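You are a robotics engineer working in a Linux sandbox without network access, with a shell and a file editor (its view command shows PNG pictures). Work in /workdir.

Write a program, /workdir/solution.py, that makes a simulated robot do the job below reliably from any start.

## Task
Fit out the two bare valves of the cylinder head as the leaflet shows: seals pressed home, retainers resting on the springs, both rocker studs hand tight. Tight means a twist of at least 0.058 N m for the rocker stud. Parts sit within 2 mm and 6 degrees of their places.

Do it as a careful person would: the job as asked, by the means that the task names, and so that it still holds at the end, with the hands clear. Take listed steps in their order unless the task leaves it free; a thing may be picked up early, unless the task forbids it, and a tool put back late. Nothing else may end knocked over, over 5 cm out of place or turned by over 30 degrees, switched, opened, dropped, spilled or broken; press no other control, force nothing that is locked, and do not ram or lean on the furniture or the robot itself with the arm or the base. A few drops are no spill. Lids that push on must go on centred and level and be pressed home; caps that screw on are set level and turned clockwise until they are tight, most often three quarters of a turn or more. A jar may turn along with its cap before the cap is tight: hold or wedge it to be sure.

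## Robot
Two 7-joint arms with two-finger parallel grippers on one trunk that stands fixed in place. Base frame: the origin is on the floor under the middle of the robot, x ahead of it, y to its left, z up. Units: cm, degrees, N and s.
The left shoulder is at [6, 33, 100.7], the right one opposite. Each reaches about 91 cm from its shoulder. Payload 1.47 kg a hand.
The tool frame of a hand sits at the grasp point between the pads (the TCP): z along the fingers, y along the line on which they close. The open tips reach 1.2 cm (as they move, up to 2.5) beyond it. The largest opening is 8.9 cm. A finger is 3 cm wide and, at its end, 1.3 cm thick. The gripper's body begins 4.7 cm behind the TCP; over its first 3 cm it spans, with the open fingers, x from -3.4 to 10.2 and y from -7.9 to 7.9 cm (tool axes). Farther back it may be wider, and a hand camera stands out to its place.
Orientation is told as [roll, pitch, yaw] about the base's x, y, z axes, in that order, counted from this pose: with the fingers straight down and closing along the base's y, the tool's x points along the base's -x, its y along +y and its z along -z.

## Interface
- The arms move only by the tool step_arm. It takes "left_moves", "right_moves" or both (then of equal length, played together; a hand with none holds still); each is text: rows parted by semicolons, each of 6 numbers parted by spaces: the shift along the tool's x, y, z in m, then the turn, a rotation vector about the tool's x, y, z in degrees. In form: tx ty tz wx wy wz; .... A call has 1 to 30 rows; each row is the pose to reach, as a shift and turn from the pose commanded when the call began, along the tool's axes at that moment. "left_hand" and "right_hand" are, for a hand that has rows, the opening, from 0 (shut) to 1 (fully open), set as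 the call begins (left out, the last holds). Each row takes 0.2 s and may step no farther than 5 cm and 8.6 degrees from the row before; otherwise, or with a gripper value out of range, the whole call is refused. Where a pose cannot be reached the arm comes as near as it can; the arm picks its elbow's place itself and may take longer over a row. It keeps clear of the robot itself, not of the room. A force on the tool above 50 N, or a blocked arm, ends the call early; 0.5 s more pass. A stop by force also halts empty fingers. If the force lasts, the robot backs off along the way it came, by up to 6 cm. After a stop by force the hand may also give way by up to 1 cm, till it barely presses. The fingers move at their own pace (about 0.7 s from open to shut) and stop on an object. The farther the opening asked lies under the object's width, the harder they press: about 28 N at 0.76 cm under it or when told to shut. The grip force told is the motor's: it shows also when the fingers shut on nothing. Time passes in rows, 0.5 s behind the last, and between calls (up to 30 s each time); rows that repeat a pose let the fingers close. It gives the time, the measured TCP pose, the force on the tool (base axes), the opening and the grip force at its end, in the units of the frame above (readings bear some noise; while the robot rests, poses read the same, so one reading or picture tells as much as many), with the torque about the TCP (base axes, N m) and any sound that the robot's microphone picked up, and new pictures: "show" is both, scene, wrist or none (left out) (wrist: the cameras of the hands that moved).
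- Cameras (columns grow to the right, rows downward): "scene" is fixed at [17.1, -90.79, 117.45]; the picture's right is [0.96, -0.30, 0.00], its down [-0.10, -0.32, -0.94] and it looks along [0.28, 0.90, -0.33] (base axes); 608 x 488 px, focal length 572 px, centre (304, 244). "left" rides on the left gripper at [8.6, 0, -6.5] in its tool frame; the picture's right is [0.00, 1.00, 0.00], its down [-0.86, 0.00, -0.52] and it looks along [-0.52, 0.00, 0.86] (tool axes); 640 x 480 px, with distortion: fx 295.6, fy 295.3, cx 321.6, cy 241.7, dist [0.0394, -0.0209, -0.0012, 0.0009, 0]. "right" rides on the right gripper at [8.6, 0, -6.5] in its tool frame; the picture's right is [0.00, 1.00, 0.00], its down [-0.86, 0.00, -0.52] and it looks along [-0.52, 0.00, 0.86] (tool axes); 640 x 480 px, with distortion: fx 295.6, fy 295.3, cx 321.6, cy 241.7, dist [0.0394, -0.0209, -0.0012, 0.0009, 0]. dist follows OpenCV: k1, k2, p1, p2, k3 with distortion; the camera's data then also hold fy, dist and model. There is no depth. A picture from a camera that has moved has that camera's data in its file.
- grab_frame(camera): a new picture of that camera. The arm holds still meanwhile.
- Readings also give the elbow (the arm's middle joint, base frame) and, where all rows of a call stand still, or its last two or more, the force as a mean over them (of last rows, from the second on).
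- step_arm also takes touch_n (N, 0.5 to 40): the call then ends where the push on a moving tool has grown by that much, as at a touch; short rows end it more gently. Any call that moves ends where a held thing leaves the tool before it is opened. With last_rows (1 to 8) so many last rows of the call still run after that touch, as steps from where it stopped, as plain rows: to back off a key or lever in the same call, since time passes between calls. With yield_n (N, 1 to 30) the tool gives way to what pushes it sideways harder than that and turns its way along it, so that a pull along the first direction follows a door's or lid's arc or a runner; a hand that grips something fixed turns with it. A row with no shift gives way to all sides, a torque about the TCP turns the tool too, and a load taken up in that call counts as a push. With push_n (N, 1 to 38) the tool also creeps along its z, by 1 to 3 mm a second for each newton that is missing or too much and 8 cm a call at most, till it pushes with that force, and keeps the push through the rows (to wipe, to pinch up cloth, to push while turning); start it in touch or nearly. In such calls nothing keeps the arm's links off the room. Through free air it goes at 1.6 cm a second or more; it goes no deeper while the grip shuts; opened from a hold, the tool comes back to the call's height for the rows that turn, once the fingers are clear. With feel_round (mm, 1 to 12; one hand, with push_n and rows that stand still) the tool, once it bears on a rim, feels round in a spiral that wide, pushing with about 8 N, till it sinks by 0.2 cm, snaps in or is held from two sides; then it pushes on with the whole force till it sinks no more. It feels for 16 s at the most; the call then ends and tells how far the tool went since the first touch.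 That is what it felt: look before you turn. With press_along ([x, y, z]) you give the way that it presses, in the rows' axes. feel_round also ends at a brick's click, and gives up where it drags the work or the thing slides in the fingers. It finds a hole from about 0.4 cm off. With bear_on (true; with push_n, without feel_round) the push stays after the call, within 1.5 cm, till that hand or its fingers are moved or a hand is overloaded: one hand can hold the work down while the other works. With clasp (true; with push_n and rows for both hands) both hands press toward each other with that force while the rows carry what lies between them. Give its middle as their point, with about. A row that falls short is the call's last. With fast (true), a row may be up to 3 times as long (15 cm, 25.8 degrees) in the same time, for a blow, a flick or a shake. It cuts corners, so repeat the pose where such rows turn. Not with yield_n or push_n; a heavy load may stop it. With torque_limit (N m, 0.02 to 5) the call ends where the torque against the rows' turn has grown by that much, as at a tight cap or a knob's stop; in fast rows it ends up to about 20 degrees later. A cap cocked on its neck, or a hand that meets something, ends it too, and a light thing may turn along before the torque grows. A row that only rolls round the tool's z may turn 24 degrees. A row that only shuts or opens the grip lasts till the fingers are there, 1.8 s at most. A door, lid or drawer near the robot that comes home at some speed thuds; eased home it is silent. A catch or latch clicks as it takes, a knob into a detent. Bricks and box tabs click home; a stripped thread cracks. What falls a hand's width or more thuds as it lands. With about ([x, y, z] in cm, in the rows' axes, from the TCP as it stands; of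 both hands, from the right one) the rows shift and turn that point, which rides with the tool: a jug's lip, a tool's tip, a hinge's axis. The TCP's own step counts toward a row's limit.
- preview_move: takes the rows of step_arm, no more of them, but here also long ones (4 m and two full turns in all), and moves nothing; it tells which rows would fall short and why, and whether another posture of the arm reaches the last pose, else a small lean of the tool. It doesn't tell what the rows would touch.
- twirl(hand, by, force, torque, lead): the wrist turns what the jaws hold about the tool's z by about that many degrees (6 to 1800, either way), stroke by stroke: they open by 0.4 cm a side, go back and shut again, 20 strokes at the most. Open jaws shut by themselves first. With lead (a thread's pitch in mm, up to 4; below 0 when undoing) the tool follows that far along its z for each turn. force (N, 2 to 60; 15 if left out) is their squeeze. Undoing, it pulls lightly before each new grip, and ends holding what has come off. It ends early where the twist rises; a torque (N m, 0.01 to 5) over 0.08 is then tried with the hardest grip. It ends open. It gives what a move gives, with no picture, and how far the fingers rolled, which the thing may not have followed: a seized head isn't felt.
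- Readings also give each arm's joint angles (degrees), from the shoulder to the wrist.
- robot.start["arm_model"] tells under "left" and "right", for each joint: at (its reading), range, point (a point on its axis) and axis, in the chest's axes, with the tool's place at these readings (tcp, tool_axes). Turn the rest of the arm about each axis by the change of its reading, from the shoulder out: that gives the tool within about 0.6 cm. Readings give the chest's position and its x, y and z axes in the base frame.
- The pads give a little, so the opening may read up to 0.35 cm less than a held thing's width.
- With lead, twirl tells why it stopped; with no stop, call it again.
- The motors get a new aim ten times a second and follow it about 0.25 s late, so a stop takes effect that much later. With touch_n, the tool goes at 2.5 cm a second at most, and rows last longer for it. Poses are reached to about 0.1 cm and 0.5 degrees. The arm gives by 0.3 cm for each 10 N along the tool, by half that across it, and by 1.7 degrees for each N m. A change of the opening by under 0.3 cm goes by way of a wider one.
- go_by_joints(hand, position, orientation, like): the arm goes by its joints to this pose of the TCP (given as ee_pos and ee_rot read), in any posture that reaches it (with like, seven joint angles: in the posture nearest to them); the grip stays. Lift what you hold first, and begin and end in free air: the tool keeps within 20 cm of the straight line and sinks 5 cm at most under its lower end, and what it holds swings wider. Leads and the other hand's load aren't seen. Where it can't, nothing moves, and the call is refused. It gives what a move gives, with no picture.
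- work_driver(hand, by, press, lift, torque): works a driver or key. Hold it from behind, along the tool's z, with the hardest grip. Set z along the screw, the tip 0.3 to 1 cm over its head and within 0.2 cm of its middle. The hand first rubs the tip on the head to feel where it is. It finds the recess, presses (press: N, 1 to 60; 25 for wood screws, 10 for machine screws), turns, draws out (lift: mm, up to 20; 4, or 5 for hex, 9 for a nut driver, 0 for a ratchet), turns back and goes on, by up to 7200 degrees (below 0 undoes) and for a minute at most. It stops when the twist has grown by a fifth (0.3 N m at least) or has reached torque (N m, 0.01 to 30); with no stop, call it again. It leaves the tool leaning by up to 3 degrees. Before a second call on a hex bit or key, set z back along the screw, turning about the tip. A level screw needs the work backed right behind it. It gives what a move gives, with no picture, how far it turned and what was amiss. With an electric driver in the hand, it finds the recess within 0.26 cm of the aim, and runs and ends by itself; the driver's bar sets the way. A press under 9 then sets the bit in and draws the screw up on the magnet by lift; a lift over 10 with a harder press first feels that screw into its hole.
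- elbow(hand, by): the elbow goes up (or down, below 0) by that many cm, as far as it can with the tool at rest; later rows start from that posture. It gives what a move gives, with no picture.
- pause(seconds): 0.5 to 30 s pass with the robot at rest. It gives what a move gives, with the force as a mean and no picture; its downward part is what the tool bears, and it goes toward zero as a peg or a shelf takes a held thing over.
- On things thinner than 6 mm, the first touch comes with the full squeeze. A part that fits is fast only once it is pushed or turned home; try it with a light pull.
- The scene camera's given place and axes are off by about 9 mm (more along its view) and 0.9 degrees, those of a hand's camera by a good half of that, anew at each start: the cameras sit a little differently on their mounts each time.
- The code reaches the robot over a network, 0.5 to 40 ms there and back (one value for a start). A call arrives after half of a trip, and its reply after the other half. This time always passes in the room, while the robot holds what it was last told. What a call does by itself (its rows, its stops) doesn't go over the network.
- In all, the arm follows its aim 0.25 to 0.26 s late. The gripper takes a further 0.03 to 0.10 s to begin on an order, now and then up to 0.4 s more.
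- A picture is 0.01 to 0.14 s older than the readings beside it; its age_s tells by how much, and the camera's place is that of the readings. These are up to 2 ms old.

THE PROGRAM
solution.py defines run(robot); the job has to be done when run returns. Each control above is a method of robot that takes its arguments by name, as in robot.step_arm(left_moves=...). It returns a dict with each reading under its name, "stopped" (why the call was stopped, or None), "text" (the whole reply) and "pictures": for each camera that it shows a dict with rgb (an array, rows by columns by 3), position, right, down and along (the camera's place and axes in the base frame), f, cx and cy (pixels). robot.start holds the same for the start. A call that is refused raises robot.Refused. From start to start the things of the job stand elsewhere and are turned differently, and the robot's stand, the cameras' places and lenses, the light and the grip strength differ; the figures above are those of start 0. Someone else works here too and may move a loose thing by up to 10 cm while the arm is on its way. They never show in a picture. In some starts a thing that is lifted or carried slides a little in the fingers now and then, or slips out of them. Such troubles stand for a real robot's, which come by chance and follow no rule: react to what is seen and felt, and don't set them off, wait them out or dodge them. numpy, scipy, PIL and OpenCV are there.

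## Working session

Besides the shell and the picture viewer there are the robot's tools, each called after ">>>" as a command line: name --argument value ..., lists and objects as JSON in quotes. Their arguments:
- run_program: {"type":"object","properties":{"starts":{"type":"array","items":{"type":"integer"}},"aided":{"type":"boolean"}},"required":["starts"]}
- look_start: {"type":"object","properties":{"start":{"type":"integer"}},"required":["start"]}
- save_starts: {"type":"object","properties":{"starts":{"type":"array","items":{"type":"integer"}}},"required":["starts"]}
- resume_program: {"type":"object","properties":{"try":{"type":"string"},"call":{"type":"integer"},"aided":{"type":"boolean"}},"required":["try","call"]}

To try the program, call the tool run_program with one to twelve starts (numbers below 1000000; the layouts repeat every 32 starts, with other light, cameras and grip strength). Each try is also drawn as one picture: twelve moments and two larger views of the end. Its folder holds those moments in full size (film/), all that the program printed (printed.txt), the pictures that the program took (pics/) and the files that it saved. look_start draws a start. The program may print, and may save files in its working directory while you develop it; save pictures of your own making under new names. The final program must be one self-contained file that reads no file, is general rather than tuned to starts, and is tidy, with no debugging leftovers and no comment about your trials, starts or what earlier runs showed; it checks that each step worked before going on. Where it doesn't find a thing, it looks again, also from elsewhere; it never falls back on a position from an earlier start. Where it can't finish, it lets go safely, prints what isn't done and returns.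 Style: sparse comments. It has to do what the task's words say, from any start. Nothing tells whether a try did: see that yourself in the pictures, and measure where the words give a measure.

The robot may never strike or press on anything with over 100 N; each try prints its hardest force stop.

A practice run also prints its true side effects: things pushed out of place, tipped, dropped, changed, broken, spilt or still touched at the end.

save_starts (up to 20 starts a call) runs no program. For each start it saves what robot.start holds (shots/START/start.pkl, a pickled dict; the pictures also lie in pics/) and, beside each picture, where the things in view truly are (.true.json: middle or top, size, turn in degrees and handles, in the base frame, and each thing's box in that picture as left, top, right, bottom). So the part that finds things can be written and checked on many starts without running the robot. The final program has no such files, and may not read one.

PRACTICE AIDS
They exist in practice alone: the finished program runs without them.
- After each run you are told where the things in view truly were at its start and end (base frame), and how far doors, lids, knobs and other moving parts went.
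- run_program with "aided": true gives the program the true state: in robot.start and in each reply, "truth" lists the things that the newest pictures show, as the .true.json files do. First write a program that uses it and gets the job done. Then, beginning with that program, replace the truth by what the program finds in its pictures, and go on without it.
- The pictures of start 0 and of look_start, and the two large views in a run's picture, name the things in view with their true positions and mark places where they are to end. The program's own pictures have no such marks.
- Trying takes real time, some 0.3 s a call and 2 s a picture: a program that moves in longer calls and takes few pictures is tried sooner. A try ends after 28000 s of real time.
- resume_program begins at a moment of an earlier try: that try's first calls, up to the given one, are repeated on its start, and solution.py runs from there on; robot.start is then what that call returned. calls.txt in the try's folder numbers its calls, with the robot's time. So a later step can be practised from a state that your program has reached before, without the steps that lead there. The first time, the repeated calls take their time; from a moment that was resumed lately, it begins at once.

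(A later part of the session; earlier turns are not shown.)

```bash
cd /workdir && cat src/c_shape.py src/d_see.py
```

```text
# ---------------------------------------------------------------- shapes

def outside(*excess):
    """Signed distance to a solid, from how far a point exceeds it along each of its axes."""
    return np.sqrt(sum(np.maximum(e, 0) ** 2 for e in excess)) + np.minimum(reduce(np.maximum, excess), 0)


def beyond(value, low, high):
    return np.maximum(low - value, value - high)


def nearest(values, choices):
    """For each value, the index of the nearest of the rising choices."""
    choices = np.asarray(choices)
    return np.searchsorted((choices[1:] + choices[:-1]) / 2, values)


PEGS = [-9.5, -4.9, -0.15, 4.7, 9.2, 12.6, 16.6, 21.2, 26.0]
# Rows of upright cylinders: x, their y, radius, top.
POSTS = [(RACK_X, PEGS, [0.85, 0.85, 1, 1, 0.6, 0.6, 1.05, 1.05, 1.05], [-8.9] * 4 + [-9.2] * 2 + [-8.6] * 3),
         (RACK_X, PEGS[:2] + PEGS[6:], [0.45] * 2 + [0.6] * 3, [-8.4] * 2 + [-8.15] * 3),
         (0, FITTED, 1.6, 4.85), (STUD_X, FITTED, 0.5, 6.9),
         (0, sorted([*FITTED, *VALVES.values()]), 0.435, STEM_TOP), (0, sorted(VALVES.values()), 0.675, GUIDE_TOP)]
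CORNER, CELL = np.array([-30, -47, -12.2]), 0.25


def room_model(x, y, z):
    """Distance to the table, the rack, the head and what stands round them."""
    ends = np.abs(y) - 25
    down, out = 0.46 * (x + 9.75) - 0.888 * (z + 4.4), -0.888 * (x + 9.75) - 0.46 * (z + 4.4)
    basin = outside(beyond(x, -4.6, 8.4), ends + 1, -z)
    solids = [
        z - TABLE, 0.9 * (19.5 + 0.4 * np.maximum(z, 0) - x), outside(y + 44, z - 6), outside(47 - y, z + 8),
        outside(np.abs(x - RACK_X) - 2.8, beyond(y, -27.6, 29), z - RACK_TOP),
        outside(np.abs(x - RACK_X) - 1.3, np.abs(y + 23.2) - 2, z + 8.4),
        np.maximum(outside(beyond(x, -5.7, 9.4), ends, z - 1.06), -basin),
        outside(np.maximum(out, 0.868 * (z + 4.4) - 0.496 * (x + 9.75)), x + 5, ends),
        outside(np.hypot(down - 2.5, np.abs(np.abs(y) - 11.2) - 9) - 2.2, beyond(out, -1, 0.4)),
        outside(beyond(x, -8.8, 0), np.abs(np.abs(y) - 18) - 2, z + 10.2),
        outside(beyond(x, 3.4, 5.8), np.abs(y - 5.585) - 3.7, z - BOSS_TOP),
        outside(beyond(x, 3.4, 7.9), np.abs(y - FITTED[nearest(y, FITTED)]) - 1.35, z - 3.45)]
    for row_x, row_y, radius, top in POSTS:
        k = nearest(y, row_y)
        row_y, radius, top = (np.broadcast_to(v, len(row_y))[k] for v in (row_y, radius, top))
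        solids.append(outside(np.hypot(x - row_x, y - row_y) - radius, z - top))
    return reduce(np.minimum, solids)


@cache
def room_grid():
    xs, ys, zs = [low + CELL * np.arange(count) for low, count in zip(CORNER, (208, 390, 96))]
    return np.array([room_model(x, ys[:, None], zs) for x in xs], np.float32)


def room_distance(points):
    return map_coordinates(room_grid(), np.moveaxis((points - CORNER) / CELL, -1, 0), order=1, mode="nearest")


def ring(radius, height, count):
    """Points round the z axis, and the steps between them."""
    a = (np.arange(count) + 0.5) * 2 * np.pi / count
    return (np.c_[radius * np.cos(a), radius * np.sin(a), np.full(count, height)],
            np.c_[-np.sin(a), np.cos(a), np.zeros(count)] * 2 * np.pi * radius / count)


def line(start, end, spacing=0.3):
    start, end = np.array(start, float), np.array(end, float)
    count = int(np.ceil(norm(end - start) / spacing))
    step = (end - start) / count
    return start + (np.arange(count) + 0.5)[:, None] * step, np.tile(step, (count, 1))


def joined(pieces):
    return [np.concatenate(column) for column in zip(*pieces)]


class Round:
    """A part made of tubes (bore radius, outer radius, bottom, top) that stand on its origin."""

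    round, anchor = True, 0 * Z

    def __init__(self, name, colour, sure, tubes, holds, drop=0.0, plain=0.0):
        self.name, self.colour, self.sure, self.tubes, self.drop = name, colour, sure, tubes, drop
        self.holds = [(height, 2 * outer, low, high) for height in holds for _, outer, low, high in tubes if low < height < high]
        self.radius, self.height = max(tube[1] for tube in tubes), tubes[-1][3]
        self.middle = Z * self.height / 2
        rims = [(tubes[0][0], 0), (tubes[-1][0], self.height)] + [(tube[1], z) for tube in tubes for z in tube[2:]]
        self.rims = joined(ring(r, z, int(12 + 16 * r)) for r, z in rims if r)
        faces, around = [], []
        for inner, outer, low, high in tubes:
            for z in line([low], [high], 0.5)[0][:, 0]:
                faces += [ring(outer, z, 14)[0]] * (high - low > 0.3)
                around.append(ring(outer + 0.3, z, 28)[0])
            faces += [ring((inner + outer) / 2, z, 14)[0] for z in (low, high)]
            around += [ring(outer - 0.2, z, 10)[0] for z in (low - 0.35, high + 0.35)]
        self.faces, self.around = np.concatenate(faces), np.concatenate(around)
        self.plain = self.faces[:, 2] < plain

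    def distance(self, points, solid=False):
        r, z = np.hypot(points[..., 0], points[..., 1]), points[..., 2]
        return np.min([outside(beyond(r, -9 if solid or not inner else inner, outer), beyond(z, low, high))
                       for inner, outer, low, high in self.tubes], 0)

    def edges(self, eye):
        pieces = [self.rims]
        for _, outer, low, high in self.tubes:
            if high - low > 0.3 and norm(eye[:2]) > 1.2 * outer:
                for side in (-1, 1):
                    a = np.arctan2(eye[1], eye[0]) + side * np.arccos(outer / norm(eye[:2]))
                    pieces.append(line(*[(outer * np.cos(a), outer * np.sin(a), z) for z in (low, high)], 0.2))
        return joined(pieces)


class Plate:
    """The guide plate; its origin lies under the middle of its two holes, its prongs point along x.

    It is held by the ends of its riser, so that the fingertips stay off what it is set on.
    """

    name, colour, round, sure = "guide plate", "black", False, 0.6
    height, radius, holds, drop = 1.2, 3.7, [(1.05, 6.52, 0.6, 1.2)], 0.0
    middle, anchor = np.array([0.4, 0, 0.3]), np.array([1.5, 0, 0])
    PRONGS = (-3.04, -1.7, 1.7, 3.04)

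    def __init__(self):
        pieces = [line((-1.1, -2.9, 0.3), (-1.1, 2.9, 0.3)), line((1.1, -3.26, 1.19), (1.1, 3.26, 1.19))]
        hole, corners = ring(0.61, 0.3, 20), ring(0.57, 0.3, 12)
        for side in (-1, 1):
            corner = (corners[0][:, 0] < 0) & (corners[0][:, 1] * side > 0)
            pieces += [(hole[0] + Y * 2.37 * side, hole[1]), line((-0.5, 3.46 * side, 0.3), (0.5, 3.46 * side, 0.3), 0.15),
                       (corners[0][corner] + [-0.53, 2.89 * side, 0], corners[1][corner])]
        for y, z in product(self.PRONGS, (0.96, 1.19)):
            pieces += [line((1.45, y + side, z), (3.28, y + side, z)) for side in (-0.22, 0.22)]
            pieces.append(line((3.28, y - 0.22, z), (3.28, y + 0.22, z), 0.15))
        pieces += [line((1.33, a + 0.22, 1.19), (1.33, b - 0.22, 1.19)) for a, b in zip(self.PRONGS, self.PRONGS[1:])]
        self.rims = joined(pieces)
        self.under = self.rims[0] - 0.3 * Z * (self.rims[0][:, 2:] < 0.5), self.rims[1]
        self.faces = np.concatenate([line((x, -1.5, 0.3), (x, 1.5, 0.3), 0.5)[0] for x in (-0.8, 0, 0.8)]
                                    + [line((-0.85, y, 0.3), (1, y, 0.3), 0.5)[0] for y in (-3.2, 3.2)]
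                                    + [line((1.5, y, 1.19), (3.2, y, 1.19), 0.4)[0] for y in self.PRONGS])
        self.faces = np.r_[self.faces, self.faces - np.where(self.faces[:, 2:] < 0.5, 0.3, 0.23) * Z]
        self.around = np.concatenate([line((-1.5, -3, 0.3), (-1.5, 3, 0.3), 0.5)[0]]
                                     + [line((-1, y, 0.3), (1, y, 0.3), 0.5)[0] for y in (-3.9, 3.9)]
                                     + [line((2, y, 1.2), (3, y, 1.2), 0.5)[0] for y in (-2.37, -0.8, 0, 0.8, 2.37)])
        self.plain = np.zeros(len(self.faces), bool)

    def distance(self, points, solid=False):
        x, y, z = np.moveaxis(points, -1, 0)
        base = outside(outside(np.abs(x) - 0.53, np.abs(y) - 2.89) - 0.57, beyond(z, 0, 0.3))
        prongs = outside(beyond(x, 1.33, 3.28), np.abs(np.abs(np.abs(y) - 2.37) - 0.67) - 0.22, beyond(z, 0.96, 1.19))
        riser = outside(beyond(x, 1.1, 1.33), np.abs(y) - 3.26, beyond(z, 0, 1.19))
        return np.min([base if solid else np.maximum(base, 0.61 - np.hypot(x, np.abs(y) - 2.37)), prongs, riser], 0)

    def edges(self, eye):
        return self.rims if eye[2] > 0 else self.under


# sure: the score at which a part counts as seen; holds: the heights at which it may be gripped, the best
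# first; drop: how far above its place it may be let go; plain: the height below which it lacks its colour.
SHIM = Round("shim", "red", 0.95, [(0.72, 1.63, 0, 0.13)], [0.07], drop=0.8)
SEAT = Round("seat", "brass", 0.75, [(0.71, 1.64, 0, 0.14), (0.71, 1.01, 0.14, 0.78)], [0.6, 0.07], drop=0.2)
SEAL = Round("seal", "blue", 0.45, [(0.68, 0.87, 0, 1.1), (0.43, 0.65, 1.1, 1.48)], [0.65], plain=0.3)
SPRING = Round("spring", "black", 0.5, [(1.13, 1.55, 0, 5.08)], [4.3, 3.2])
RETAINER = Round("retainer", "pale", 0.33, [(0.58, 0.92, 0, 0.47), (0.69, 1.51, 0.47, 0.95)], [0.7], drop=0.3)
STUD = Round("stud", "steel", 0.5, [(0, 0.43, 0, 1.5), (0, 0.92, 1.5, 2.28), (0, 0.43, 2.28, 5.85)], [5.0, 4.0, 2.0])
PLATE = Plate()


class Part:
    def __init__(self, shape, position, axes=np.eye(3)):
        self.shape, self.position, self.axes = shape, np.array(position, float), axes
        self.score = self.edge_score = 0.0

    @classmethod
    def around(cls, shape, middle, axes=np.eye(3)):
        return cls(shape, middle - axes @ shape.middle, axes)

    @property
    def middle(self):
        return self.place(self.shape.middle)

    @property
    def lean(self):
        return angle(self.axes[:, 2], Z)

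    def place(self, points):
        return points @ self.axes.T + self.position

    def local(self, points):
        return (points - self.position) @ self.axes

    def moved(self, position, axes):
        """Takes it from the frame of this pose into the head's."""
        return Part(self.shape, position + axes @ self.position, axes @ self.axes)

    def within(self, position, axes):
        """Takes it from the head's frame into that of this pose."""
        return Part(self.shape, (self.position - position) @ axes, axes.T @ self.axes)

    def distance(self, points):
        return self.shape.distance(self.local(points), solid=True)

    def sunk(self, others=()):
        """How deep it reaches into the room or the other parts."""
        return -clearance(self.place(self.shape.faces), others).min()


def clearance(points, parts=()):
    distance = room_distance(points)
    x, y, z = np.moveaxis(points, -1, 0).copy()
    for part in parts:
        middle, span = part.middle, max(part.shape.radius, part.shape.height / 2) + 2.5
        if (near := (np.abs(y - middle[1]) < span) & (np.abs(x - middle[0]) < span) & (z < middle[2] + span)).any():
            distance[near] = np.minimum(distance[near], part.distance(points[near]))
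    return distance


# ---------------------------------------------------------------- finding parts

EDGE, COLOURED, PLAIN = range(3)


def ramp(value, low, high):
    return np.clip((value - low) / (high - low), 0, 1)


def sample(image, pixels):
    flat = pixels.astype(np.float32).reshape(-1, pixels.shape[-2], 2)
    return cv2.remap(image, flat, None, cv2.INTER_LINEAR).reshape(pixels.shape[:-1] + image.shape[2:])


class Sight:
    """What a view shows of edges and of the parts' colours."""

    BLURS = (0, 1.2, 2.5)
    WOOD = np.array([(x, y, TABLE) for x in (-26, -24, -22, -11.5) for y in range(-36, 37, 3)], float)
    RACK = np.array([(x, y, RACK_TOP) for x in (-19.2, -14.8) for y in range(-19, 29, 2)], float)
    DECK = np.array([(x, y, 0) for x in (-3.6, 2.5, 7.8) for y in range(-21, 22, 3)], float)

    def __init__(self, view):
        self.view = view
        self.free = np.ones(view.rgb.shape[:2], np.float32)
        for side in (-1, 1):
            corners = [(x, side * (view.gap / 2 + out), tip_reach(view.gap) - height)
                       for x in (-1.6, 1.6) for out, height in ((0, -0.1), (0.6, -0.1), (0, 8), (4, 8))]
            cv2.fillConvexPoly(self.free, cv2.convexHull(np.int32(view.project(view.tool[0] + corners @ view.tool[1].T))), 0)
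        self.free[:2] = self.free[-55:] = self.free[:, [0, 1, -2, -1]] = 0
        red, green, blue = cv2.split(np.log(cv2.GaussianBlur(view.rgb.astype(np.float32), (0, 0), 0.7) + 12))
        light, warmth, redness = (red + green + blue) / 3, red - blue, red - green

        slopes = [cv2.Scharr(c, -1, 1, 0) / 32 + 1j * cv2.Scharr(c, -1, 0, 1) / 32
                  for c in (light, cv2.GaussianBlur(warmth, (0, 0), 0.5) * 1.3)]
        strength = np.sqrt(sum(np.abs(s) ** 2 for s in slopes)) + 1e-6
        field = sum(s * s for s in slopes) / strength / (cv2.dilate(strength, np.ones((5, 5))) + 0.025)
        self.edges = self.levels(np.dstack([field.real, field.imag]).astype(np.float32), 0.35)

        wood, rack, deck = (view.project(p[self.shows(p + 0.1 * Z)]) for p in (self.WOOD, self.RACK, self.DECK))
        casts = [sample(warmth, p) - own for p, own in ((wood, 0.24), (rack, 0), (deck, -0.05)) if len(p)]
        warmth = cv2.GaussianBlur(warmth, (0, 0), 0.6) - (np.median(np.concatenate(casts)) if casts else 0)
        shade = (np.median(sample(light, rack)) if len(rack) > 7 else np.percentile(light, 90)) - light
        blue, red = ramp(-warmth, 0.25, 0.55), ramp(redness, 0.3, 0.5)
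        pale = ramp(-warmth, -0.17, -0.07) * (1 - blue)
        steel = pale * ramp(shade, 0.05, 0.3)
        self.colours = {name: self.levels(np.uint8(255 * image)) for name, image in dict(
            blue=blue, red=red, brass=ramp(warmth, 0.33, 0.52) * (1 - red), pale=pale, steel=steel,
            black=(steel + ramp(shade, 0.8, 1.3) * (1 - blue)) / 2).items()}

    def levels(self, image, gain=0.0):
        return [cv2.addWeighted(cv2.GaussianBlur(image, (0, 0), blur), 1 + gain * blur, image, 0, 0) if blur else image
                for blur in self.BLURS]

    def shows(self, points, parts=()):
        """Which points lie in the picture, hidden neither by a finger nor by the room or the parts."""
        view = self.view
        pixels = view.project(points)
        shown = sample(self.free, pixels) > 0.5
        in_tool = (points - view.tool[0]) @ view.tool[1]
        shown |= (np.abs(in_tool[:, 1]) < view.gap / 2 + 0.1) & (np.abs(pixels - view.centre) < view.centre - [4, 58]).all(1)
        shown &= (points - view.eye) @ view.axes[:, 2] > 3
        steps = np.array([0.4, 0.8, 1.2, 1.7, 2.3, 3, 3.7, 4.5, 5.5, 6.5, 7.5, 9, 11, 14])[:, None, None]
        way = view.eye - points[shown]
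        shown[shown] = (clearance(points[shown] + np.minimum(steps, 0.7 * norm(way)[:, None]) * unit(way), parts) > 0).all(0)
        return shown

    def model(self, part, others):
        """The part's visible edges and colour probes, with their pixels and how these follow its pose."""
        view, shape = self.view, part.shape
        eye = part.local(view.eye)

        def clear(points, steps):
            return (shape.distance(points + steps[:, None, None] * unit(eye - points)) > -0.012).all(0)

        ahead = np.r_[np.arange(0.06, 1, 0.1), np.arange(1.1, 4.6, 0.22)]
        edges, steps = shape.edges(eye)
        points = np.concatenate([edges, shape.faces, shape.around])
        kinds = np.r_[np.full(len(edges), EDGE), np.where(shape.plain, PLAIN, COLOURED), np.full(len(shape.around), PLAIN)]
        keep = clear(points, ahead)
        keep[-len(shape.around):] &= clear(shape.around, -ahead)
        whole = np.bincount(kinds[keep], minlength=3) + 1e-6
        keep[keep] = self.shows(part.place(points[keep]), others)
        share = keep[kinds == EDGE].sum() / whole[EDGE]
        if share < 0.25:
            return None
        world, kinds = part.place(points[keep]), kinds[keep]
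        pixels = view.project(world)
        moves = [*np.eye(3), *[np.cross(axis, world - part.middle) for axis in np.eye(3)]]
        slopes = np.stack([view.project(world + 0.01 * move) - pixels for move in moves]) / 0.01
        along = (view.project(part.place((edges + 0.01 * steps)[keep[:len(edges)]])) - pixels[kinds == EDGE]) @ [100, 100j]
        normals = -along ** 2 / (np.abs(along) + 1e-9)
        tones = np.where(kinds == PLAIN, -1 / whole[PLAIN], 1 / whole[COLOURED])[kinds != EDGE]
        length = np.abs(along).sum()
        return pixels, slopes, np.c_[normals.real, normals.imag], tones * length / share, length

    def rate(self, shape, model, changes, level):
        """Sums of the edges' and of the colour's support for each change of the pose."""
        pixels, slopes, normals, tones, _ = model
        pixels = pixels + np.tensordot(changes, slopes, 1)
        edges = (sample(self.edges[level], pixels[:, :len(normals)]) * normals).sum((1, 2))
        colour = sample(self.colours[shape.colour][level], pixels[:, len(normals):]) @ tones / 255 if len(tones) else 0 * edges
        return np.array([edges, colour])


def fit(part, sights, play, others=(), basis=np.eye(3), colour=0.6, stages=4):
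    """The pose near the part's that the sights support best.

    The play is how far it may shift (cm) and turn (degrees) along and about the axes of the basis.
    """
    play = np.array(play) * ([1] * 3 + [np.pi / 180] * 3)
    scale = np.kron(np.eye(2), basis.T) * play[:, None]
    random = np.random.default_rng(0)
    gone, spread = np.zeros(6), np.eye(6)
    part = Part(part.shape, part.position, part.axes)
    for stage in range(stages + 1):
        models = [(sight, model) for sight in sights if (model := sight.model(part, others))]
        if not models:
            return part
        length = sum(model[4] for _, model in models)

        def rate(changes, level):
            return sum(sight.rate(part.shape, model, changes @ scale, level) for sight, model in models) / length

        if stage == stages:
            part.edge_score, tone = rate(np.zeros((1, 6)), 0)[:, 0]
            part.score = part.edge_score + colour * tone
            return part
        mean = np.zeros(6)
        for _ in range(3):
            tries = mean + random.standard_normal((160, 6)) @ np.linalg.cholesky(spread + 1e-5 * np.eye(6)).T
            blur = np.mean([np.tensordot((tries[:20] - mean) @ scale, m[1][:, ::5], 1).std() for _, m in models])
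            edges, colours = rate(tries, 0 if stage == stages - 1 else np.searchsorted([1.2, 3], blur))
            best = tries[np.argsort(0.008 * ((tries + gone) ** 2).sum(1) - edges - colour * colours)[:16]]
            spread = 0.25 * spread + 0.75 * (best - mean).T @ (best - mean) / 16
            mean = best.mean(0)
        gone, change = gone + mean, mean @ scale
        part = Part.around(part.shape, part.middle + change[:3], turn(change[3:]) @ part.axes)


def likeliest(parts):
    return max(parts, key=lambda part: part.score)


def ground(x, y):
    """The height of the table, the rack or the deck."""
    return np.select([(np.abs(x - RACK_X) < 2.8) & (beyond(y, -27.6, 29) < 0), (x > -4.6) & (np.abs(y) < 24)],
                     [RACK_TOP, 0], TABLE)


def resting(shape, x, y, lean=0, heading=0):
    """A part on the ground there, leaning so much toward the heading."""
    lean += 6 * (shape is STUD and lean == 90)
    part = Part.around(shape, np.array([x, y, 0.0]), about(Z, heading) @ about(Y, lean))
    part.position[2] += ground(x, y) - part.place(np.r_[shape.rims[0], shape.faces])[:, 2].min()
    return part


def settled(part):
    """Sets a disc that seems to lie flat on the ground exactly so."""
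    flat = resting(part.shape, *part.middle[:2], 180 * (part.lean > 90))
    if part.shape.height < 1 and not 7 < part.lean < 173 and abs(flat.middle[2] - part.middle[2]) < 0.25:
        part.position, part.axes = flat.position, flat.axes
    return part


def guesses(shape, x, y):
    """Ways in which a part may rest there, each with its play: the plain ones, and those that need a prop."""
    def ways(leans, step, play, lift=0):
        parts = [resting(shape, x, y, lean, heading) for lean in leans for heading in range(0, 360, step)]
        return [(Part(shape, part.position + lift * Z, part.axes), play) for part in parts]

    if shape is PLATE:
        return ways([0], 30, (0.8, 0.8, 0.2, 2, 2, 14), 1.2 * (ground(x, y) == RACK_TOP)), []
    if shape.height < 1:
        flat, propped = (0.35, 0.35, 0.07, 1, 1, 0), (0.35, 0.35, 0.25, 10, 10, 0)
        if np.hypot(x - RACK_X, y - PEGS[nearest(y, PEGS)]) < 2:
            return ways([0], 360, propped[:3] + flat[3:], 0.85) + ways([0], 360, flat), ways([20], 60, propped)
        sides = 1 if shape is SHIM else 2
        return ways([0, 180][:sides], 360, flat), ways([20, 160][:sides], 60, propped)
    standing = ways([0, 180] if shape is SEAL else [0], 360, (0.4, 0.4, 0.05, 1, 1, 0))
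    if shape is SEAL:
        return standing + ways([90], 45, (0.3, 0.3, 0.05, 1, 1, 22)), ways([60], 45, (0.3, 0.3, 0.15, 15, 15, 22))
    lying = ways([90], 30, (0.7, 0.7, 0.05, 1, 1, 14))
    return standing + lying[:6 if shape is SPRING else 12], []


def tumbles(part):
    """Ways in which a part that looks much like this one may lean on something, either side up."""
    shape, lifts = part.shape, np.arange(-1.5, 3, 0.15)
    flips = [np.eye(3), about(X, 180)][:1 + (shape in (PLATE, SEAT, RETAINER))]
    for flip, lean, heading in product(flips, (22, 42), range(0, 360, 60)):
        guess = Part.around(shape, part.middle, about(about(Z, heading) @ Y, lean) @ part.axes @ flip)
        free = room_distance(guess.place(shape.faces) + lifts[:, None, None] * Z).min(1) > -0.15
        if free.any():
            yield Part(shape, guess.position + lifts[free.argmax()] * Z, guess.axes), (0.5, 0.5, 0.3, 11, 11, 11)


def best_pose(shape, x, y, sights, others):
    """The part of this shape that the sights show best near the place."""
    spots = np.r_[ring(1, 0.8, 6)[0], ring(0.7, 1.7, 6)[0]] + [x, y, ground(x, y)]
    sights = [sight for sight in sights if sight.shows(spots).mean() > 0.3]
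    sights = sorted(sights, key=lambda sight: norm(sight.view.eye - [x, y, TABLE]))[:5]

    def rated(part, doubt):
        # An upright seat also shows nearly all the edges of an overturned one.
        part.score -= doubt + 0.18 * (shape is SEAT and part.lean > 90)
        # Steel hardly differs from the rack in colour.
        part.score = max(part.score, 1.7 * part.edge_score - doubt) if shape is STUD else part.score
        return part

    def best(ways):
        tries = [(rated(fit(guess, sights[:3], play, others, stages=1), 0), play) for guess, play in ways]
        return [fit(part, sights, np.multiply(play, 0.6), others) for part, play in sorted(tries, key=lambda tried: -tried[0].score)[:3]]

    plain, propped = guesses(shape, x, y)
    fits = [rated(part, doubt) for ways, doubt in ((plain, 0), (propped, 0.03)) for part in best(ways)]
    first = likeliest(fits)
    if first.score > 0.55 * shape.sure and (first.edge_score < 0.56 if shape is PLATE else first.score < 1.3 * shape.sure):
        fits += [rated(part, 0.1) for part in best(tumbles(first))]
    for part in fits:
        part.score -= 2 * max(0, part.sunk(others) - 0.2)
    return settled(likeliest(fits))


class Search:
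    """Looks for parts in several sights at once, either on the table and the rack or on the head's deck."""

    def __init__(self, sights, deck=False):
        self.sights = sights
        spans = ((-5, 9), (-4, 15)) if deck else ((-27, 3), (-44, 47))
        self.x, self.y = np.meshgrid(*[np.arange(*span, 0.25) for span in spans], indexing="ij")
        floor = ground(self.x, self.y)
        roomy = (floor == RACK_TOP) | (room_distance(np.dstack([self.x, self.y, floor + 0.6])) > 0.3)
        self.zone = roomy & ((floor == 0) == deck)
        self.layers = [self.layer(height) for height in (0.9, 1.6)]

    def layer(self, height):
        """Maps of the colours and of the edges at a height over the ground, as a mean of the sights."""
        points = np.dstack([self.x, self.y, ground(self.x, self.y) + height])
        coarse = points[::4, ::4] + [0.4, 0.4, 0]
        maps, total = {}, 0.1
        for sight in self.sights:
            shown = sight.shows(coarse.reshape(-1, 3)).reshape(coarse.shape[:2]).repeat(4, 0).repeat(4, 1)
            share, pixels = shown * self.zone * (20 / norm(points - sight.view.eye)) ** 2, sight.view.project(points)
            heading = unit(sight.view.project(points + 0.1 * X) - pixels) @ [1, 1j]
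            seen = {name: sample(levels[0], pixels) / 255 for name, levels in sight.colours.items()}
            seen["edges"] = sample(sight.edges[1], pixels) @ [1, -1j] * heading ** 2
            maps = {name: maps.get(name, 0) + share * values for name, values in seen.items()}
            total = total + share
        return {name: values / total * (total > 0.15) for name, values in maps.items()}

    def peaks(self, shape, taken, count):
        """Likely places: more of the part's colour lies there than round them, or a disc's rim."""
        votes, size = 0, 4 * min(shape.radius, 3)
        offsets = np.arange(-9, 10)[:, None] + 1j * np.arange(-9, 10) + 1e-6
        rim = np.exp(-(np.abs(offsets) - size) ** 2) * (np.abs(offsets) / offsets) ** 2
        for maps in self.layers:
            colour = maps[shape.colour]
            level = cv2.GaussianBlur(colour, (0, 0), 0.55 * size) - 0.9 * cv2.GaussianBlur(colour, (0, 0), 1.5 * size)
            if shape.height < 1:
                level += 2 * (cv2.filter2D(maps["edges"].real, -1, rim.real)
                              - cv2.filter2D(maps["edges"].imag, -1, rim.imag)) / np.abs(rim).sum()
            votes = np.maximum(votes, level * self.zone)
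        for part in taken:
            points = np.dstack([self.x, self.y, np.full_like(self.x, part.middle[2])])
            votes[(part.distance(points) < 0.5 * shape.radius) | (norm(points - part.middle) < 1.2)] = 0
        for _ in range(count):
            k = np.unravel_index(votes.argmax(), votes.shape)
            if votes[k] < 0.05:
                return
            yield self.x[k], self.y[k]
            votes[np.hypot(self.x - self.x[k], self.y - self.y[k]) < 1 + shape.radius] = 0

    def find(self, shape, count, taken):
        """Up to so many parts of the shape, apart from those already taken."""
        found = []
        for x, y in self.peaks(shape, taken, count + (13 if shape is STUD else 6)):
            if sum(part.score > 1.3 * shape.sure for part in found) >= count:
                break
            if all(norm(part.middle[:2] - [x, y]) > shape.radius + 1 for part in found if part.score > shape.sure):
                found.append(best_pose(shape, x, y, self.sights, taken))
        found = sorted((part for part in found if part.score > shape.sure), key=lambda part: -part.score)
        return [part for k, part in enumerate(found)
                if all(norm(part.middle - other.middle) > 1.5 * shape.radius for other in found[:k])][:count]
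```

```bash
cd /workdir && cat src/e_arm.py src/f_plan.py
```

```text
# ---------------------------------------------------------------- arms

class Arm:
    """One arm. Every move starts from the latest reading, so errors do not add up."""

    def __init__(self, robot, side, calibration):
        self.robot, self.side, self.calibration = robot, side, calibration
        self.sign = 1 if side == "left" else -1
        self.model = robot.start["arm_model"][side]
        self.base = np.array(robot.start["chest position"]) + self.model["point"][0]
        self.held = self.taken = self.grip = None
        self.width, self.heard, self.barred = 0.0, "", []
        self.note(robot.start)

    def note(self, reply):
        """Takes in a reply. The joint angles give the TCP with less noise than its own reading."""
        model, side = self.model, self.side
        tcp = np.array(model["tcp"], float)
        for now, then, point, axis in [*zip(reply[side + "_joint angles"], model["at"], model["point"], model["axis"])][::-1]:
            tcp = point + about(np.array(axis), now - then) @ (tcp - point)
        tcp = reply["chest position"] + tcp @ np.array(reply["chest axes"])
        self.reading = (0.75 * tcp + 0.25 * np.array(reply[side + "_ee_pos"]),
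                        Rotation.from_euler("xyz", reply[side + "_ee_rot"], degrees=True).as_matrix() @ DOWN)
        self.reply, self.gap, self.stopped = reply, reply[side + "_finger_gap"], reply.get("stopped") or ""
        self.position, self.axes = self.calibration.to_head(*self.reading)

    def view(self):
        return View(self.reply, self.side, self.reading)

    @property
    def shoulder(self):
        return self.calibration.to_head(self.base)[0]

    def outward(self, position, axes):
        """The yaw at which the camera faces away from the shoulder, mid-range for the wrist."""
        way = position - 24.7 * axes[..., 2] - self.shoulder
        return np.degrees(np.arctan2(way[..., 1], way[..., 0])) + 180

    def twist(self, position, axes):
        yaw = np.degrees(np.arctan2(-axes[..., 1, 0] - axes[..., 0, 1], axes[..., 1, 1] - axes[..., 0, 0]))
        return wrap(yaw - self.outward(position, axes))

    def to_wrist(self, position, axes):
        fingers = axes[..., 2]
        way = position - 24.7 * fingers - self.shoulder
        return way - 7.6 * unit(way - fingers * np.sum(way * fingers, -1, keepdims=True))

    def effort(self, position, axes):
        """Nil in the middle of the arm's range, endless beyond it; the elbow is taken to be up."""
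        way = self.to_wrist(position, axes)
        stretch, ahead = norm(way), unit(way)
        up, sag = unit(Z - ahead * ahead[..., 2:]), np.arccos(np.minimum(stretch / 71, 1))[..., None]
        forearm, under = ahead * np.cos(sag) - up * np.sin(sag), -ahead * np.sin(sag) - up * np.cos(sag)
        bend, twist = np.sum(axes[..., 2] * under, -1), self.twist(position, axes)
        roll = np.degrees(np.arctan2(*[np.sum(forearm * axes[..., k], -1) for k in (1, 0)]))
        twist = np.maximum(np.abs(twist), np.abs(twist + wrap(roll - twist)) - 5)
        out = (stretch > 64.2) | (stretch < 19) | (twist > 155) | (bend < -0.3)
        for spot, barred in self.barred:
            out = out | (norm(position - spot) < 8) & ((axes * barred).sum((-1, -2)) > 2.7)
        inward = -self.sign * unit(way[..., :2])[..., 1]
        return np.where(out, np.inf, ramp(stretch, 61, 64) ** 2 + ramp(-stretch, -30, -19) ** 2 + 2 * ramp(-bend, -0.35, 0.3) ** 2
                        + ramp(inward, 0.82, 0.97) ** 2 + 0.5 * (np.maximum(twist - 70, 0) / 70) ** 3)

    def path(self, start, end, pace=4.5, turn_pace=8.0):
        """Poses from one pose to another; the wrist turns the way that its range allows."""
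        twists = [self.twist(*start), self.twist(*end)]
        wrist = self.sign * self.reply[self.side + "_joint angles"][6]
        for k, (position, axes) in enumerate((start, end)):
            if abs(wrist - twists[k]) > 250 and np.trace(axes.T @ self.axes) > 2.9:
                twists[k] += np.copysign(360, wrist)
        yaws = np.array(twists) + [self.outward(*start), self.outward(*end)]
        turned = np.hypot(yaws[1] - yaws[0], angle(start[1][:, 2], end[1][:, 2]))
        count = int(np.ceil(max(norm(end[0] - start[0]) / pace, turned / turn_pace, 1)))
        while True:
            poses = [(start[0] + t * (end[0] - start[0]),
                      frame_of(-unit((1 - t) * start[1][:, 2] + t * end[1][:, 2]))
                      @ hand_axes((1 - t) * yaws[0] + t * yaws[1], 0)) for t in np.linspace(0, 1, count + 1)]
            if all(np.trace(a[1].T @ b[1]) > 1 + 2 * np.cos(np.radians(turn_pace + 0.2)) for a, b in zip(poses, poses[1:])):
                return poses[1:]
            count += 1

    def rows(self, poses):
        rows, last = [], np.zeros(3)
        for position, axes in poses:
            vector = Rotation.from_matrix(self.axes.T @ axes).as_rotvec(degrees=True)
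            last = min((vector + k * unit(vector) for k in (0, -360, 360)), key=lambda option: norm(option - last))
            rows.append(" ".join(f"{v:.5f}" for v in (*(position - self.position) @ self.axes / 100, *last)))
        return ";".join(rows)

    def step(self, poses, gap=None, **options):
        options[self.side + "_moves"] = self.rows(poses)
        if gap is not None:
            options[self.side + "_hand"] = float(np.clip(gap / 8.9, 0, 1))
        try:
            self.note(self.robot.step_arm(**options))
        except self.robot.Refused as refusal:
            raise Trouble(f"a move was refused: {refusal}") from None
        self.heard += str(self.reply.get("heard", ""))
        if self.held and (self.gap < self.width - 0.6 or "left the tool" in self.stopped):
            name, self.held = self.held.shape.name, None
            raise Lost(f"the {name} slipped from the fingers")

    @property
    def pose(self):
        return self.position, self.axes

    @property
    def load(self):
        """The held part where it is now."""
        return self.held.moved(*self.pose)

    def go(self, *stops, gap=None, look=False, pace=4.5, **options):
        """Moves through the poses, or until a touch that comes twice; with look, returns the picture taken at the last one."""
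        stops, touch = list(stops), np.inf
        while stops:
            poses, ends = [], []
            for start, end in zip([self.pose] + stops, stops):
                poses += self.path(start, end, pace)
                ends.append(len(poses))
            count = min(len(poses), 21)
            shown = look and count == len(poses)
            self.step(poses[:count] + poses[-1:] * shown, gap, **options, **{"show": "wrist"} if shown else {})
            position, axes = poses[count - 1]
            if self.stopped and "touch_n" in options or "left the tool" in self.stopped:
                if norm(self.position - touch) < 0.4 or "limit" in self.stopped:
                    return None
                touch, count = self.position, int(re.search(r"row (\d+)", self.stopped)[1]) - 1
            elif self.stopped or norm(self.position - position) > 1.3 or np.trace(axes.T @ self.axes) < 2.99:
                if "touch_n" in options:
                    return None
                if self.stopped:
                    raise Trouble(f"the {self.side} arm was held up: {self.stopped}")
                raise Short(f"the {self.side} arm fell short")
            stops = [stop for stop, end in zip(stops, ends) if end > count]
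        if look:
            view = self.view()
            view.holes = self.calibration.place(view)
            self.position, self.axes = view.tool
            return view

    def shift(self, way, **options):
        return self.go((self.position + way, self.axes), **options)

    def settle(self, position, axes):
        """Goes to the pose until a touch, and again while it is off; tells how far off it remains."""
        for _ in range(3):
            self.go((position, axes), touch_n=3, pace=0.3)
            if self.stopped or np.abs(self.position - position).max() < 0.11:
                break
        return norm(self.position - position)

    def reaches(self, stops):
        """Asks the robot whether the arm can go through these poses."""
        poses = [pose for start, end in zip([self.pose] + stops, stops) for pose in self.path(start, end, 25, 50)]
        try:
            text = self.robot.preview_move(**{self.side + "_moves": self.rows(poses)})["text"]
            if "fall short" in text: log(text[:200])  #DEV
            return "fall short" not in text
        except self.robot.Refused:
            return True

    def pulled_in(self, positions, axes, limit):
        """The positions, drawn toward the shoulder where the arm would have to stretch beyond the limit."""
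        for _ in range(4):
            excess = np.maximum(norm(self.to_wrist(positions, axes)) - limit, 0)
            positions = positions + unit((self.shoulder - positions) * [1, 1, 0]) * excess[..., None]
        return positions

    def over(self, start, end, parts, held=None):
        """The stops on a low way from pose to pose that keeps the hand, and what it holds, clear of everything."""
        points = np.r_[finger_points(self.gap, 1), BODY, held.place(held.shape.faces) if held else BODY[:1]]
        direct, axes = map(np.array, zip(start, *self.path(start, end, 2.2, 8)))
        grid = self.pulled_in(direct + np.arange(0, 25, 1.5)[:, None, None] * Z, axes, 63.4)
        grid[0, [0, -1]] = start[0], end[0]
        free = np.array([np.minimum(clearance(world, parts), world[..., 2] - TABLE - 5).min(1)
                         for world in (row[:, None] + points @ axes.swapaxes(1, 2) for row in grid)])
        needs = np.minimum(*[free[0, k] + 0.15 * norm(grid - direct[k]) - 0.1 for k in (0, -1)])
        tight = free < np.clip(needs, 0.6, 2.5)
        levels = np.minimum(np.logical_or.accumulate(tight[::-1]).sum(0), len(grid) - 1)
        corners = [0]
        while (k := corners[-1]) < len(levels) - 1:
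            slopes = (levels[k + 1:] - levels[k]) / np.arange(1, len(levels) - k)
            corners.append(len(levels) - 1 - slopes[::-1].argmax())
        return [(grid[levels[k], k], axes[k]) for k in corners if levels[k]] + [end]

    def eye_at(self, eye, yaw, tilt):
        """The pose that brings the camera there, or as near as the arm reaches."""
        axes = hand_axes(yaw, tilt)
        return self.pulled_in(eye - axes @ self.calibration.mount(self.side)[0], axes, 62.5), axes

    def parked(self):
        spot = self.shoulder + [32, 34 * self.sign, 4]
        return spot, hand_axes(self.outward(spot, DOWN) + np.clip(self.twist(*self.pose), -120, 120), 0)

    @property
    def wound(self):
        """Whether the shoulder or the wrist has swung over into a posture that has little range left."""
        _, second, third, _, fifth, sixth, _ = self.reply[self.side + "_joint angles"]
        return abs(third) > (90 if second < 0 else 140) or abs(fifth) > 125 or sixth < -35

    def ease(self):
        """Raises an elbow that has drifted aside."""
        if 35 < abs(self.reply[self.side + "_joint angles"][2]) < 90:
            with suppress(self.robot.Refused):
                self.note(self.robot.elbow(hand=self.side, by=20))

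    def unwind(self):
        """Goes by the joints to the parking place, in a posture with range to spare."""
        spot, turned = self.parked()[0], about(Z, self.calibration.state[3] * 180 / np.pi)
        position = self.reading[0] + turned @ (spot - self.position)
        rotation = Rotation.from_matrix(turned @ hand_axes(self.outward(spot, DOWN), 0) @ DOWN)
        log('unwind', self.side, self.reply[self.side + '_joint angles'])  #DEV
        with suppress(self.robot.Refused):
            self.note(self.robot.go_by_joints(hand=self.side, position=list(position), like=[-45, 20, 0, 90, 0, 70, 0],
                                              orientation=list(rotation.as_euler("xyz", degrees=True))))
        log('   ->', self.reply[self.side + '_joint angles'], self.stopped)  #DEV


# ---------------------------------------------------------------- planning

def box(*spans):
    """Points on the edges and the near face of a box on the hand; the last span counts back from the TCP."""
    grid = np.stack(np.meshgrid(*[np.linspace(a, b, 2 + int((b - a) / 1.6)) for a, b in spans]), -1).reshape(-1, 3)
    ends = (grid == grid.min(0)) | (grid == grid.max(0))
    return grid[(ends.sum(1) > 1) | (grid[:, 2] == spans[2][0])] * [1, 1, -1]


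# A finger's edges, from its tip up to its heel: half its width, how far out from the pad, how far from the tip.
FINGER = ([(1.5, out, 0) for out in (0, 0.5, 1.05)] + [(1.5, out, h) for out in (0, 1.3) for h in (0.4, 1, 1.6, 2.3, 3)]
          + [(1.78, out, h) for out in (0.2, 1.8) for h in (3.6, 4.6, 5.8)] + [(1.78, 1, 3.6)]
          + [(0.9, 2.4, 4.1), (0.9, 3, 4.1), (0.9, 3.6, 4.1), (0.9, 3.9, 4.5), (0.9, 3.9, 5.5), (0.9, 3.7, 6.6)])
# The gripper's body, its plug, the camera with its stalk, and the wrist.
BODY = np.concatenate([box((-2.6, 3), (-5.2, 5.2), (4.7, 15)), box((-5.5, -3.4), (-1.7, 1.7), (8, 12)),
                       box((8.4, 10.2), (-1.3, 1.3), (6.1, 9.8)), box((3, 11.1), (-1.3, 1.3), (7.7, 10)),
                       ring(4.5, -16, 12)[0], ring(6, -22, 12)[0]])
SPINS = np.array([about(Z, yaw) for yaw in range(0, 360, 10)])
TILTS = (0, 6, 12, 18, 25, 32, 38, 45, 52, 58, 75, 90, 105, 114, 122, 135, 142, 148, 165, 180)
RISE = 6.0


def finger_points(gap, spacing=0.5):
    """Points on both fingers, in the tool's frame."""
    return finger_outline(spacing) + np.outer(np.sign(finger_outline(spacing)[:, 1]), Y) * gap / 2 + tip_reach(gap) * Z


@cache
def finger_outline(spacing):
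    return np.array([(x, side * (out + 1e-6), -height) for half, out, height in FINGER for side in (-1, 1)
                     for x in np.linspace(-half, half, 1 + round(2 * half / spacing / (1 + (height > 2) / 2)))])


def hand_room(position, axes, gap, parts, whole=True):
    """How much room each point of the hand, or of its fingertips, has beyond what it needs. Poses may be stacked."""
    points = finger_points(gap)
    needs = 0.03 + 0.05 * (tip_reach(gap) - points[:, 2])
    if whole:
        points, needs = np.r_[points, BODY], np.r_[needs, np.full(len(BODY), 0.45)]
    else:
        points, needs = points[needs < 0.09], needs[needs < 0.09]
    return clearance(position[..., None, :] + points @ np.swapaxes(axes, -1, -2), parts) - needs


def tightness(room):
    return np.inf if room.min() < 0 else 0.7 * np.exp(-room.min() / 0.35) + 0.02 * np.exp(-room / 0.5).sum() ** 0.7


def along(way):
    """Offsets along a way, and on upward from its end."""
    legs = [np.linspace(a, b, 1 + int(norm(b - a) / 1.1), endpoint=False) for a, b in zip(way, way[1:])]
    return np.concatenate(legs + [way[-1] + np.outer([0, 2, 4.5, 8, 12], Z)])


class Grip:
    """The hand's pose in the frame of the part that it holds."""

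    def __init__(self, position, axes, width, cost):
        self.position, self.axes, self.width, self.cost = position, axes, width, cost
        self.tilt = angle(axes[:, 2], -Z)

    def pose(self, part, spin):
        axes = part.axes @ spin
        return part.position + axes @ self.position, axes @ self.axes


def proper_grip(shape, hold, tilt, depth, shift, yaw=0):
    """A grip on one of the shape's holds, with the fingertips so deep past it and shifted so far along their edge."""
    height, width, low, high = hold
    axes = hand_axes(yaw, tilt)
    tip = shape.anchor + Z * height + axes @ [shift, 0, depth]
    position, cost = tip - axes[:, 2] * tip_reach(width), np.inf
    x, y, z = ((shape.rims[0] - tip) @ axes).T
    fits = (shape.distance(position + finger_points(width + 0.25, 0.25) @ axes.T).min() > 0.1
            and not ((np.abs(x) < 1.5) & (np.abs(y) > width / 2 + 0.1) & (z < 0)).any())
    for aside in (0, -0.3, 0.3) if fits else ():
        band = (shape.anchor + Z * np.linspace(low, high, 40)[:, None] + aside * X - tip) @ axes
        depths = -band[(np.abs(band[:, 0]) < 1.4) & (band[:, 2] < 0), 2]
        share = min(len(depths) / 40 * (high - low) / min(high - low, 1.4), 1)
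        if share > 0.25:
            cost = min(cost, 4 * (1 - share) + 3 * (1 - min(depths.max() / 0.5, 1)) + 10 * abs(aside)
                       + 0.4 * abs(shift) + 0.3 * shape.holds.index(hold) / min(high - low, 1) + min(abs(tilt), 45) / 60)
    return Grip(position, axes, width, cost)


@cache
def proper_grips(shape):
    low, high = (60, 130) if shape.height < 1 else (60, 100) if shape is PLATE else (150, 190)
    tilts = [tilt for tilt in sorted({*TILTS, *np.negative(TILTS)}) if not low < abs(tilt) < high]
    depths = (-0.3, -0.13, 0.03, 0.16, 0.3, 0.5) if shape.height < 2 else (0.03, 0.3, 0.55, 0.9)
    shifts = (0, -0.5, 0.5, -1, 1) + (-1.35, 1.35) * (shape.height < 2 and shape.round)
    ways = list(product(shape.holds, tilts, depths, shifts, (0,) if shape.round else (0, 180)))
    for hold, tilt, shift in product(shape.holds, tilts, shifts) if shape.height < 1 else ():
        sine, cosine = np.sin(np.radians(tilt)), np.cos(np.radians(tilt))
        height = hold[0] if cosine > 0 else shape.height - hold[0]
        to_ground = (height - 0.05 + shift * sine * np.sign(cosine) - 1.5 * abs(sine)) / abs(cosine)
        ways.append((hold, tilt, min(to_ground, 0.6), shift))
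    return [proper_grip(shape, *way) for way in ways]


def rough_grips(part, others):
    """Grips on whatever of the part comes between the pads, with the fingertips as deep as they go."""
    body, depths = part.place(np.r_[part.shape.rims[0], part.shape.faces]) - part.middle, np.arange(-2, 1.2, 0.07)
    for yaw, tilt, shift in product(range(0, 360, 12), (-30, -15, 0, 15, 28, 40), np.arange(-2.1, 2.2, 0.7)):
        axes = hand_axes(yaw, tilt)
        points = body @ axes - shift * X
        points = points[np.abs(points[:, 0]) < 1.6]
        if len(points) < 9 or (width := np.ptp(points[:, 1])) > 7.4:
            continue
        centre = points[:, 1].min() + width / 2
        positions = part.middle + ([shift, centre, -tip_reach(width)] + np.outer(depths, Z)) @ axes.T
        free = np.all([hand_room(positions, axes, width + spare, others, False).min(1) > 0 for spare in (0, 0.7)], 0)
        k = max(np.r_[free, False].argmin() - 1, 0)
        inside = np.minimum(1.5 - np.abs(points[:, 0]), depths[k] - points[:, 2])
        sides = [(side * (points[:, 1] - centre) > width / 2 - 0.12) & (inside > 0.1) for side in (-1, 1)]
        if all(side.any() for side in sides):
            skew = norm((points[sides[0], None] - points[sides[1]])[..., ::2]).min() / width
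            cost = 9 + 10 * skew + 0.5 * abs(shift) - 5 * min(0.6, *[inside[side].max() for side in sides])
            yield Grip(part.local(positions[k]), part.axes.T @ axes, width, cost if skew < 0.35 else np.inf)


# A way is a list of offsets from the hand's pose at the part: one for the open hand, one for it with the part.
FINAL, KNOWN, UNKNOWN = range(3)
Access = namedtuple("Access", "cost spin gap empty laden")
# The kind of a target: the part's place, a rest whose pose is known, or one where it falls into a pose of its own.
Target = namedtuple("Target", "part drop cost kind")
Carry = namedtuple("Carry", "cost arm part grip pick target place")


class Planner:
    """Finds the grip and the arm with which a part can be taken and put somewhere else."""

    def __init__(self, arms, others, active):
        self.arms, self.others, self.active, self.known = arms, others, active, {}

    def access(self, part, grip, arm, drop=None):
        """The best way for the arm to pick the part up or, given the drop that is allowed, to put it down."""
        key = part, grip, drop
            spins = SPINS if part.shape.round else SPINS[:1]
            positions, axes = grip.pose(part, spins)
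            positions = positions + Z * (drop or 0)
            costs = (angle(axes[..., 2], -Z) / 45) ** 2
            costs[costs > (3.2 if (drop or 0) > 1 else 2.1)] = np.inf
            for gap, whole in ((grip.width, False), (grip.width + 0.7, False), (grip.width + 0.7, True)):
                if (free := costs < np.inf).any():
                    room = hand_room(positions[free], axes[free], gap, self.others, whole)
                    costs[free] += np.where(room.min(1) < 0, np.inf, 0)
            self.known[key] = spins, positions, axes, costs, {}
        spins, positions, axes, costs, ways = self.known[key]
        costs = costs + arm.effort(positions, axes)
        best = None
        for k in np.argsort(costs):
            if costs[k] >= (best.cost - 0.3 if best else np.inf):
                break
            if k not in ways:
                ways[k] = self.ways(part, grip, positions[k], axes[k], drop is None)
            if ways[k]:
                cost, gap, empty, laden = ways[k]
                cost += costs[k] + arm.effort(positions[k] + [empty[-1], laden[-1]] + 0.5 * Z, axes[k]).max()
                if cost < (best.cost if best else np.inf):
                    best = Access(cost, spins[k], gap, empty, laden)
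        return best

    def ways(self, part, grip, position, axes, picking):
        """The opening and the ways in and out that leave the hand and the part room, with their cost."""
        ways = [np.array([0 * Z, RISE * Z])]
        back = -axes[:, 2]
        if picking and back[2] < 0.97:
            for side, lift, slant in product((0, -5, 5), (0.3, 2.2), (back, unit(back - 0.6 * Z))):
                ways.append(np.cumsum([0 * Z, 0.2 * Z, side * Y, (lift - 0.2) * Z, (RISE - lift) * slant], 0))
        best = (np.inf,)
        for (k, way), spare in product(enumerate(ways[:5]), (1.3, 0.7)):
            cost = 0.3 * (k > 0) + (spare < 1) * (0.6 if picking else 0.2)
            if cost < best[0] - 0.3:
                cost += tightness(hand_room(position + along(way), axes, grip.width + spare, self.others))
                best = min(best, (cost, grip.width + spare, way), key=lambda option: option[0])
        body = part.place(part.shape.faces)
        for way in [best[2]] + ways if best[0] < np.inf else ():
            room = clearance(body + along(way)[:, None], self.others).min(1)
            if not picking or (room.min() > min(room[0], 0.2) - 0.05 and room[-6:].min() > min(room[0] + 0.1, 0.2) - 0.05
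                               and hand_room(position + along(way), axes, grip.width, self.others).min() > 0):
                return *best, way
        return None

    def carry(self, part, targets, grips=None):
        """The best carry to any of the targets; a weak grip counts for more on the way to a final place."""
        best, bound = None, 99
        for grip in sorted(grips or proper_grips(part.shape), key=lambda grip: grip.cost):
            if grip.cost > bound:
                break
            for arm in self.arms:
                pick = self.access(part, grip, arm)
                for target in targets if pick else ():
                    if place := self.access(target.part, grip, arm, target.drop):
                        cost = (grip.cost + 2 * (target.kind == FINAL) * max(grip.cost - 2.5, 0) + pick.cost + place.cost
                                + target.cost + 0.3 * (arm is not self.active))
                        if cost < (best.cost if best else np.inf):
                            best = Carry(cost, arm, part, grip, pick, target, place)
                            bound = min(bound, cost - 1.2, grip.cost + 1.5 + target.cost)
        return best

    def spots(self):
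        """Places on the open table, far from the parts: two before the rack and one beside it."""
        spots = np.array([(-24, y, TABLE + 1) for y in range(-24, 25, 2)], float)
        room = np.min([norm(spots - part.middle) for part in self.others] + [np.full(len(spots), 9)], 0)
        room -= np.abs(spots[:, 1] - 5) / 30
        first = spots[room.argmax()]
        return first[:2], spots[np.where(np.abs(spots[:, 1] - first[1]) < 10, -9, room).argmax(), :2], (-16, 39)

    def rests(self, shape):
        """Poses in which a part may be put down for a new grip."""
        headings = [0] if shape.round else [0, 90, 270]
        ways = [(0, headings, 0.1, 0)]
        if shape.height > 1.3:
            ways.append((90, range(0, 360, 45), 0.7, 1))
        elif shape is not SHIM:
            ways.append((180, headings, 0.1, 0) if shape.round else (202, headings, 0.5, 0))
        return [Target(resting(shape, *spot, lean, heading), drop, cost, KNOWN)
                for lean, headings, drop, cost in ways for spot in self.spots() for heading in headings]

    def tips(self, shape):
        """Poses just over the table from which a flat part falls onto its right side."""
        ways = ((64, 2.6), (68, 1.9), (72, 1.3), (76, 1.3)) if shape.round else ((-52, 1.3), (-60, 1.3))
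        return [Target(resting(shape, *spot, lean, heading), drop, (abs(lean) - 60) / 2.5 + 1.2 * drop, UNKNOWN)
                for spot in self.spots() for heading in range(0, 360, 45) for lean, drop in ways]

    def route(self, part, targets):
        """The first carry on the way to one of the targets: straight there, or by way of the table."""
        def cheapest(carries):
            return min(filter(None, carries), key=lambda carry: carry.cost, default=None)

        shape, starts = part.shape, [part]
        if overturned := shape in (PLATE, SEAT, RETAINER) and part.lean > 110:
            targets = self.tips(shape)
        if shape in (SHIM, SPRING):
            starts = [p for p in (part, Part.around(shape, part.middle, part.axes @ about(X, 180))) if p.lean < 125]
        best = cheapest(self.carry(start, targets) for start in starts)
        if best and best.cost < 8 + 9 * overturned:
            return best
        found = []
        for rest in self.rests(shape):
            first = cheapest(self.carry(start, [rest]) for start in starts)
            if first and (second := self.carry(rest.part, targets) if targets else first):
                found.append(first._replace(cost=first.cost + second.cost))
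                if rest.cost == 0 or len(found) > 3:
                    break
        return cheapest(found + [best])

    def rescue(self, part):
        """A carry to the open table, as it lies, for a part that no proper grip reaches."""
        height = TABLE + part.middle[2] - part.place(part.shape.faces)[:, 2].min()
        targets = [Target(Part.around(part.shape, np.r_[spot, height], about(Z, yaw) @ part.axes), 0.9, 0, UNKNOWN)
                   for spot in self.spots()[:2] for yaw in (0, -90, 90)]
        return self.carry(part, targets, rough_grips(part, self.others))
```

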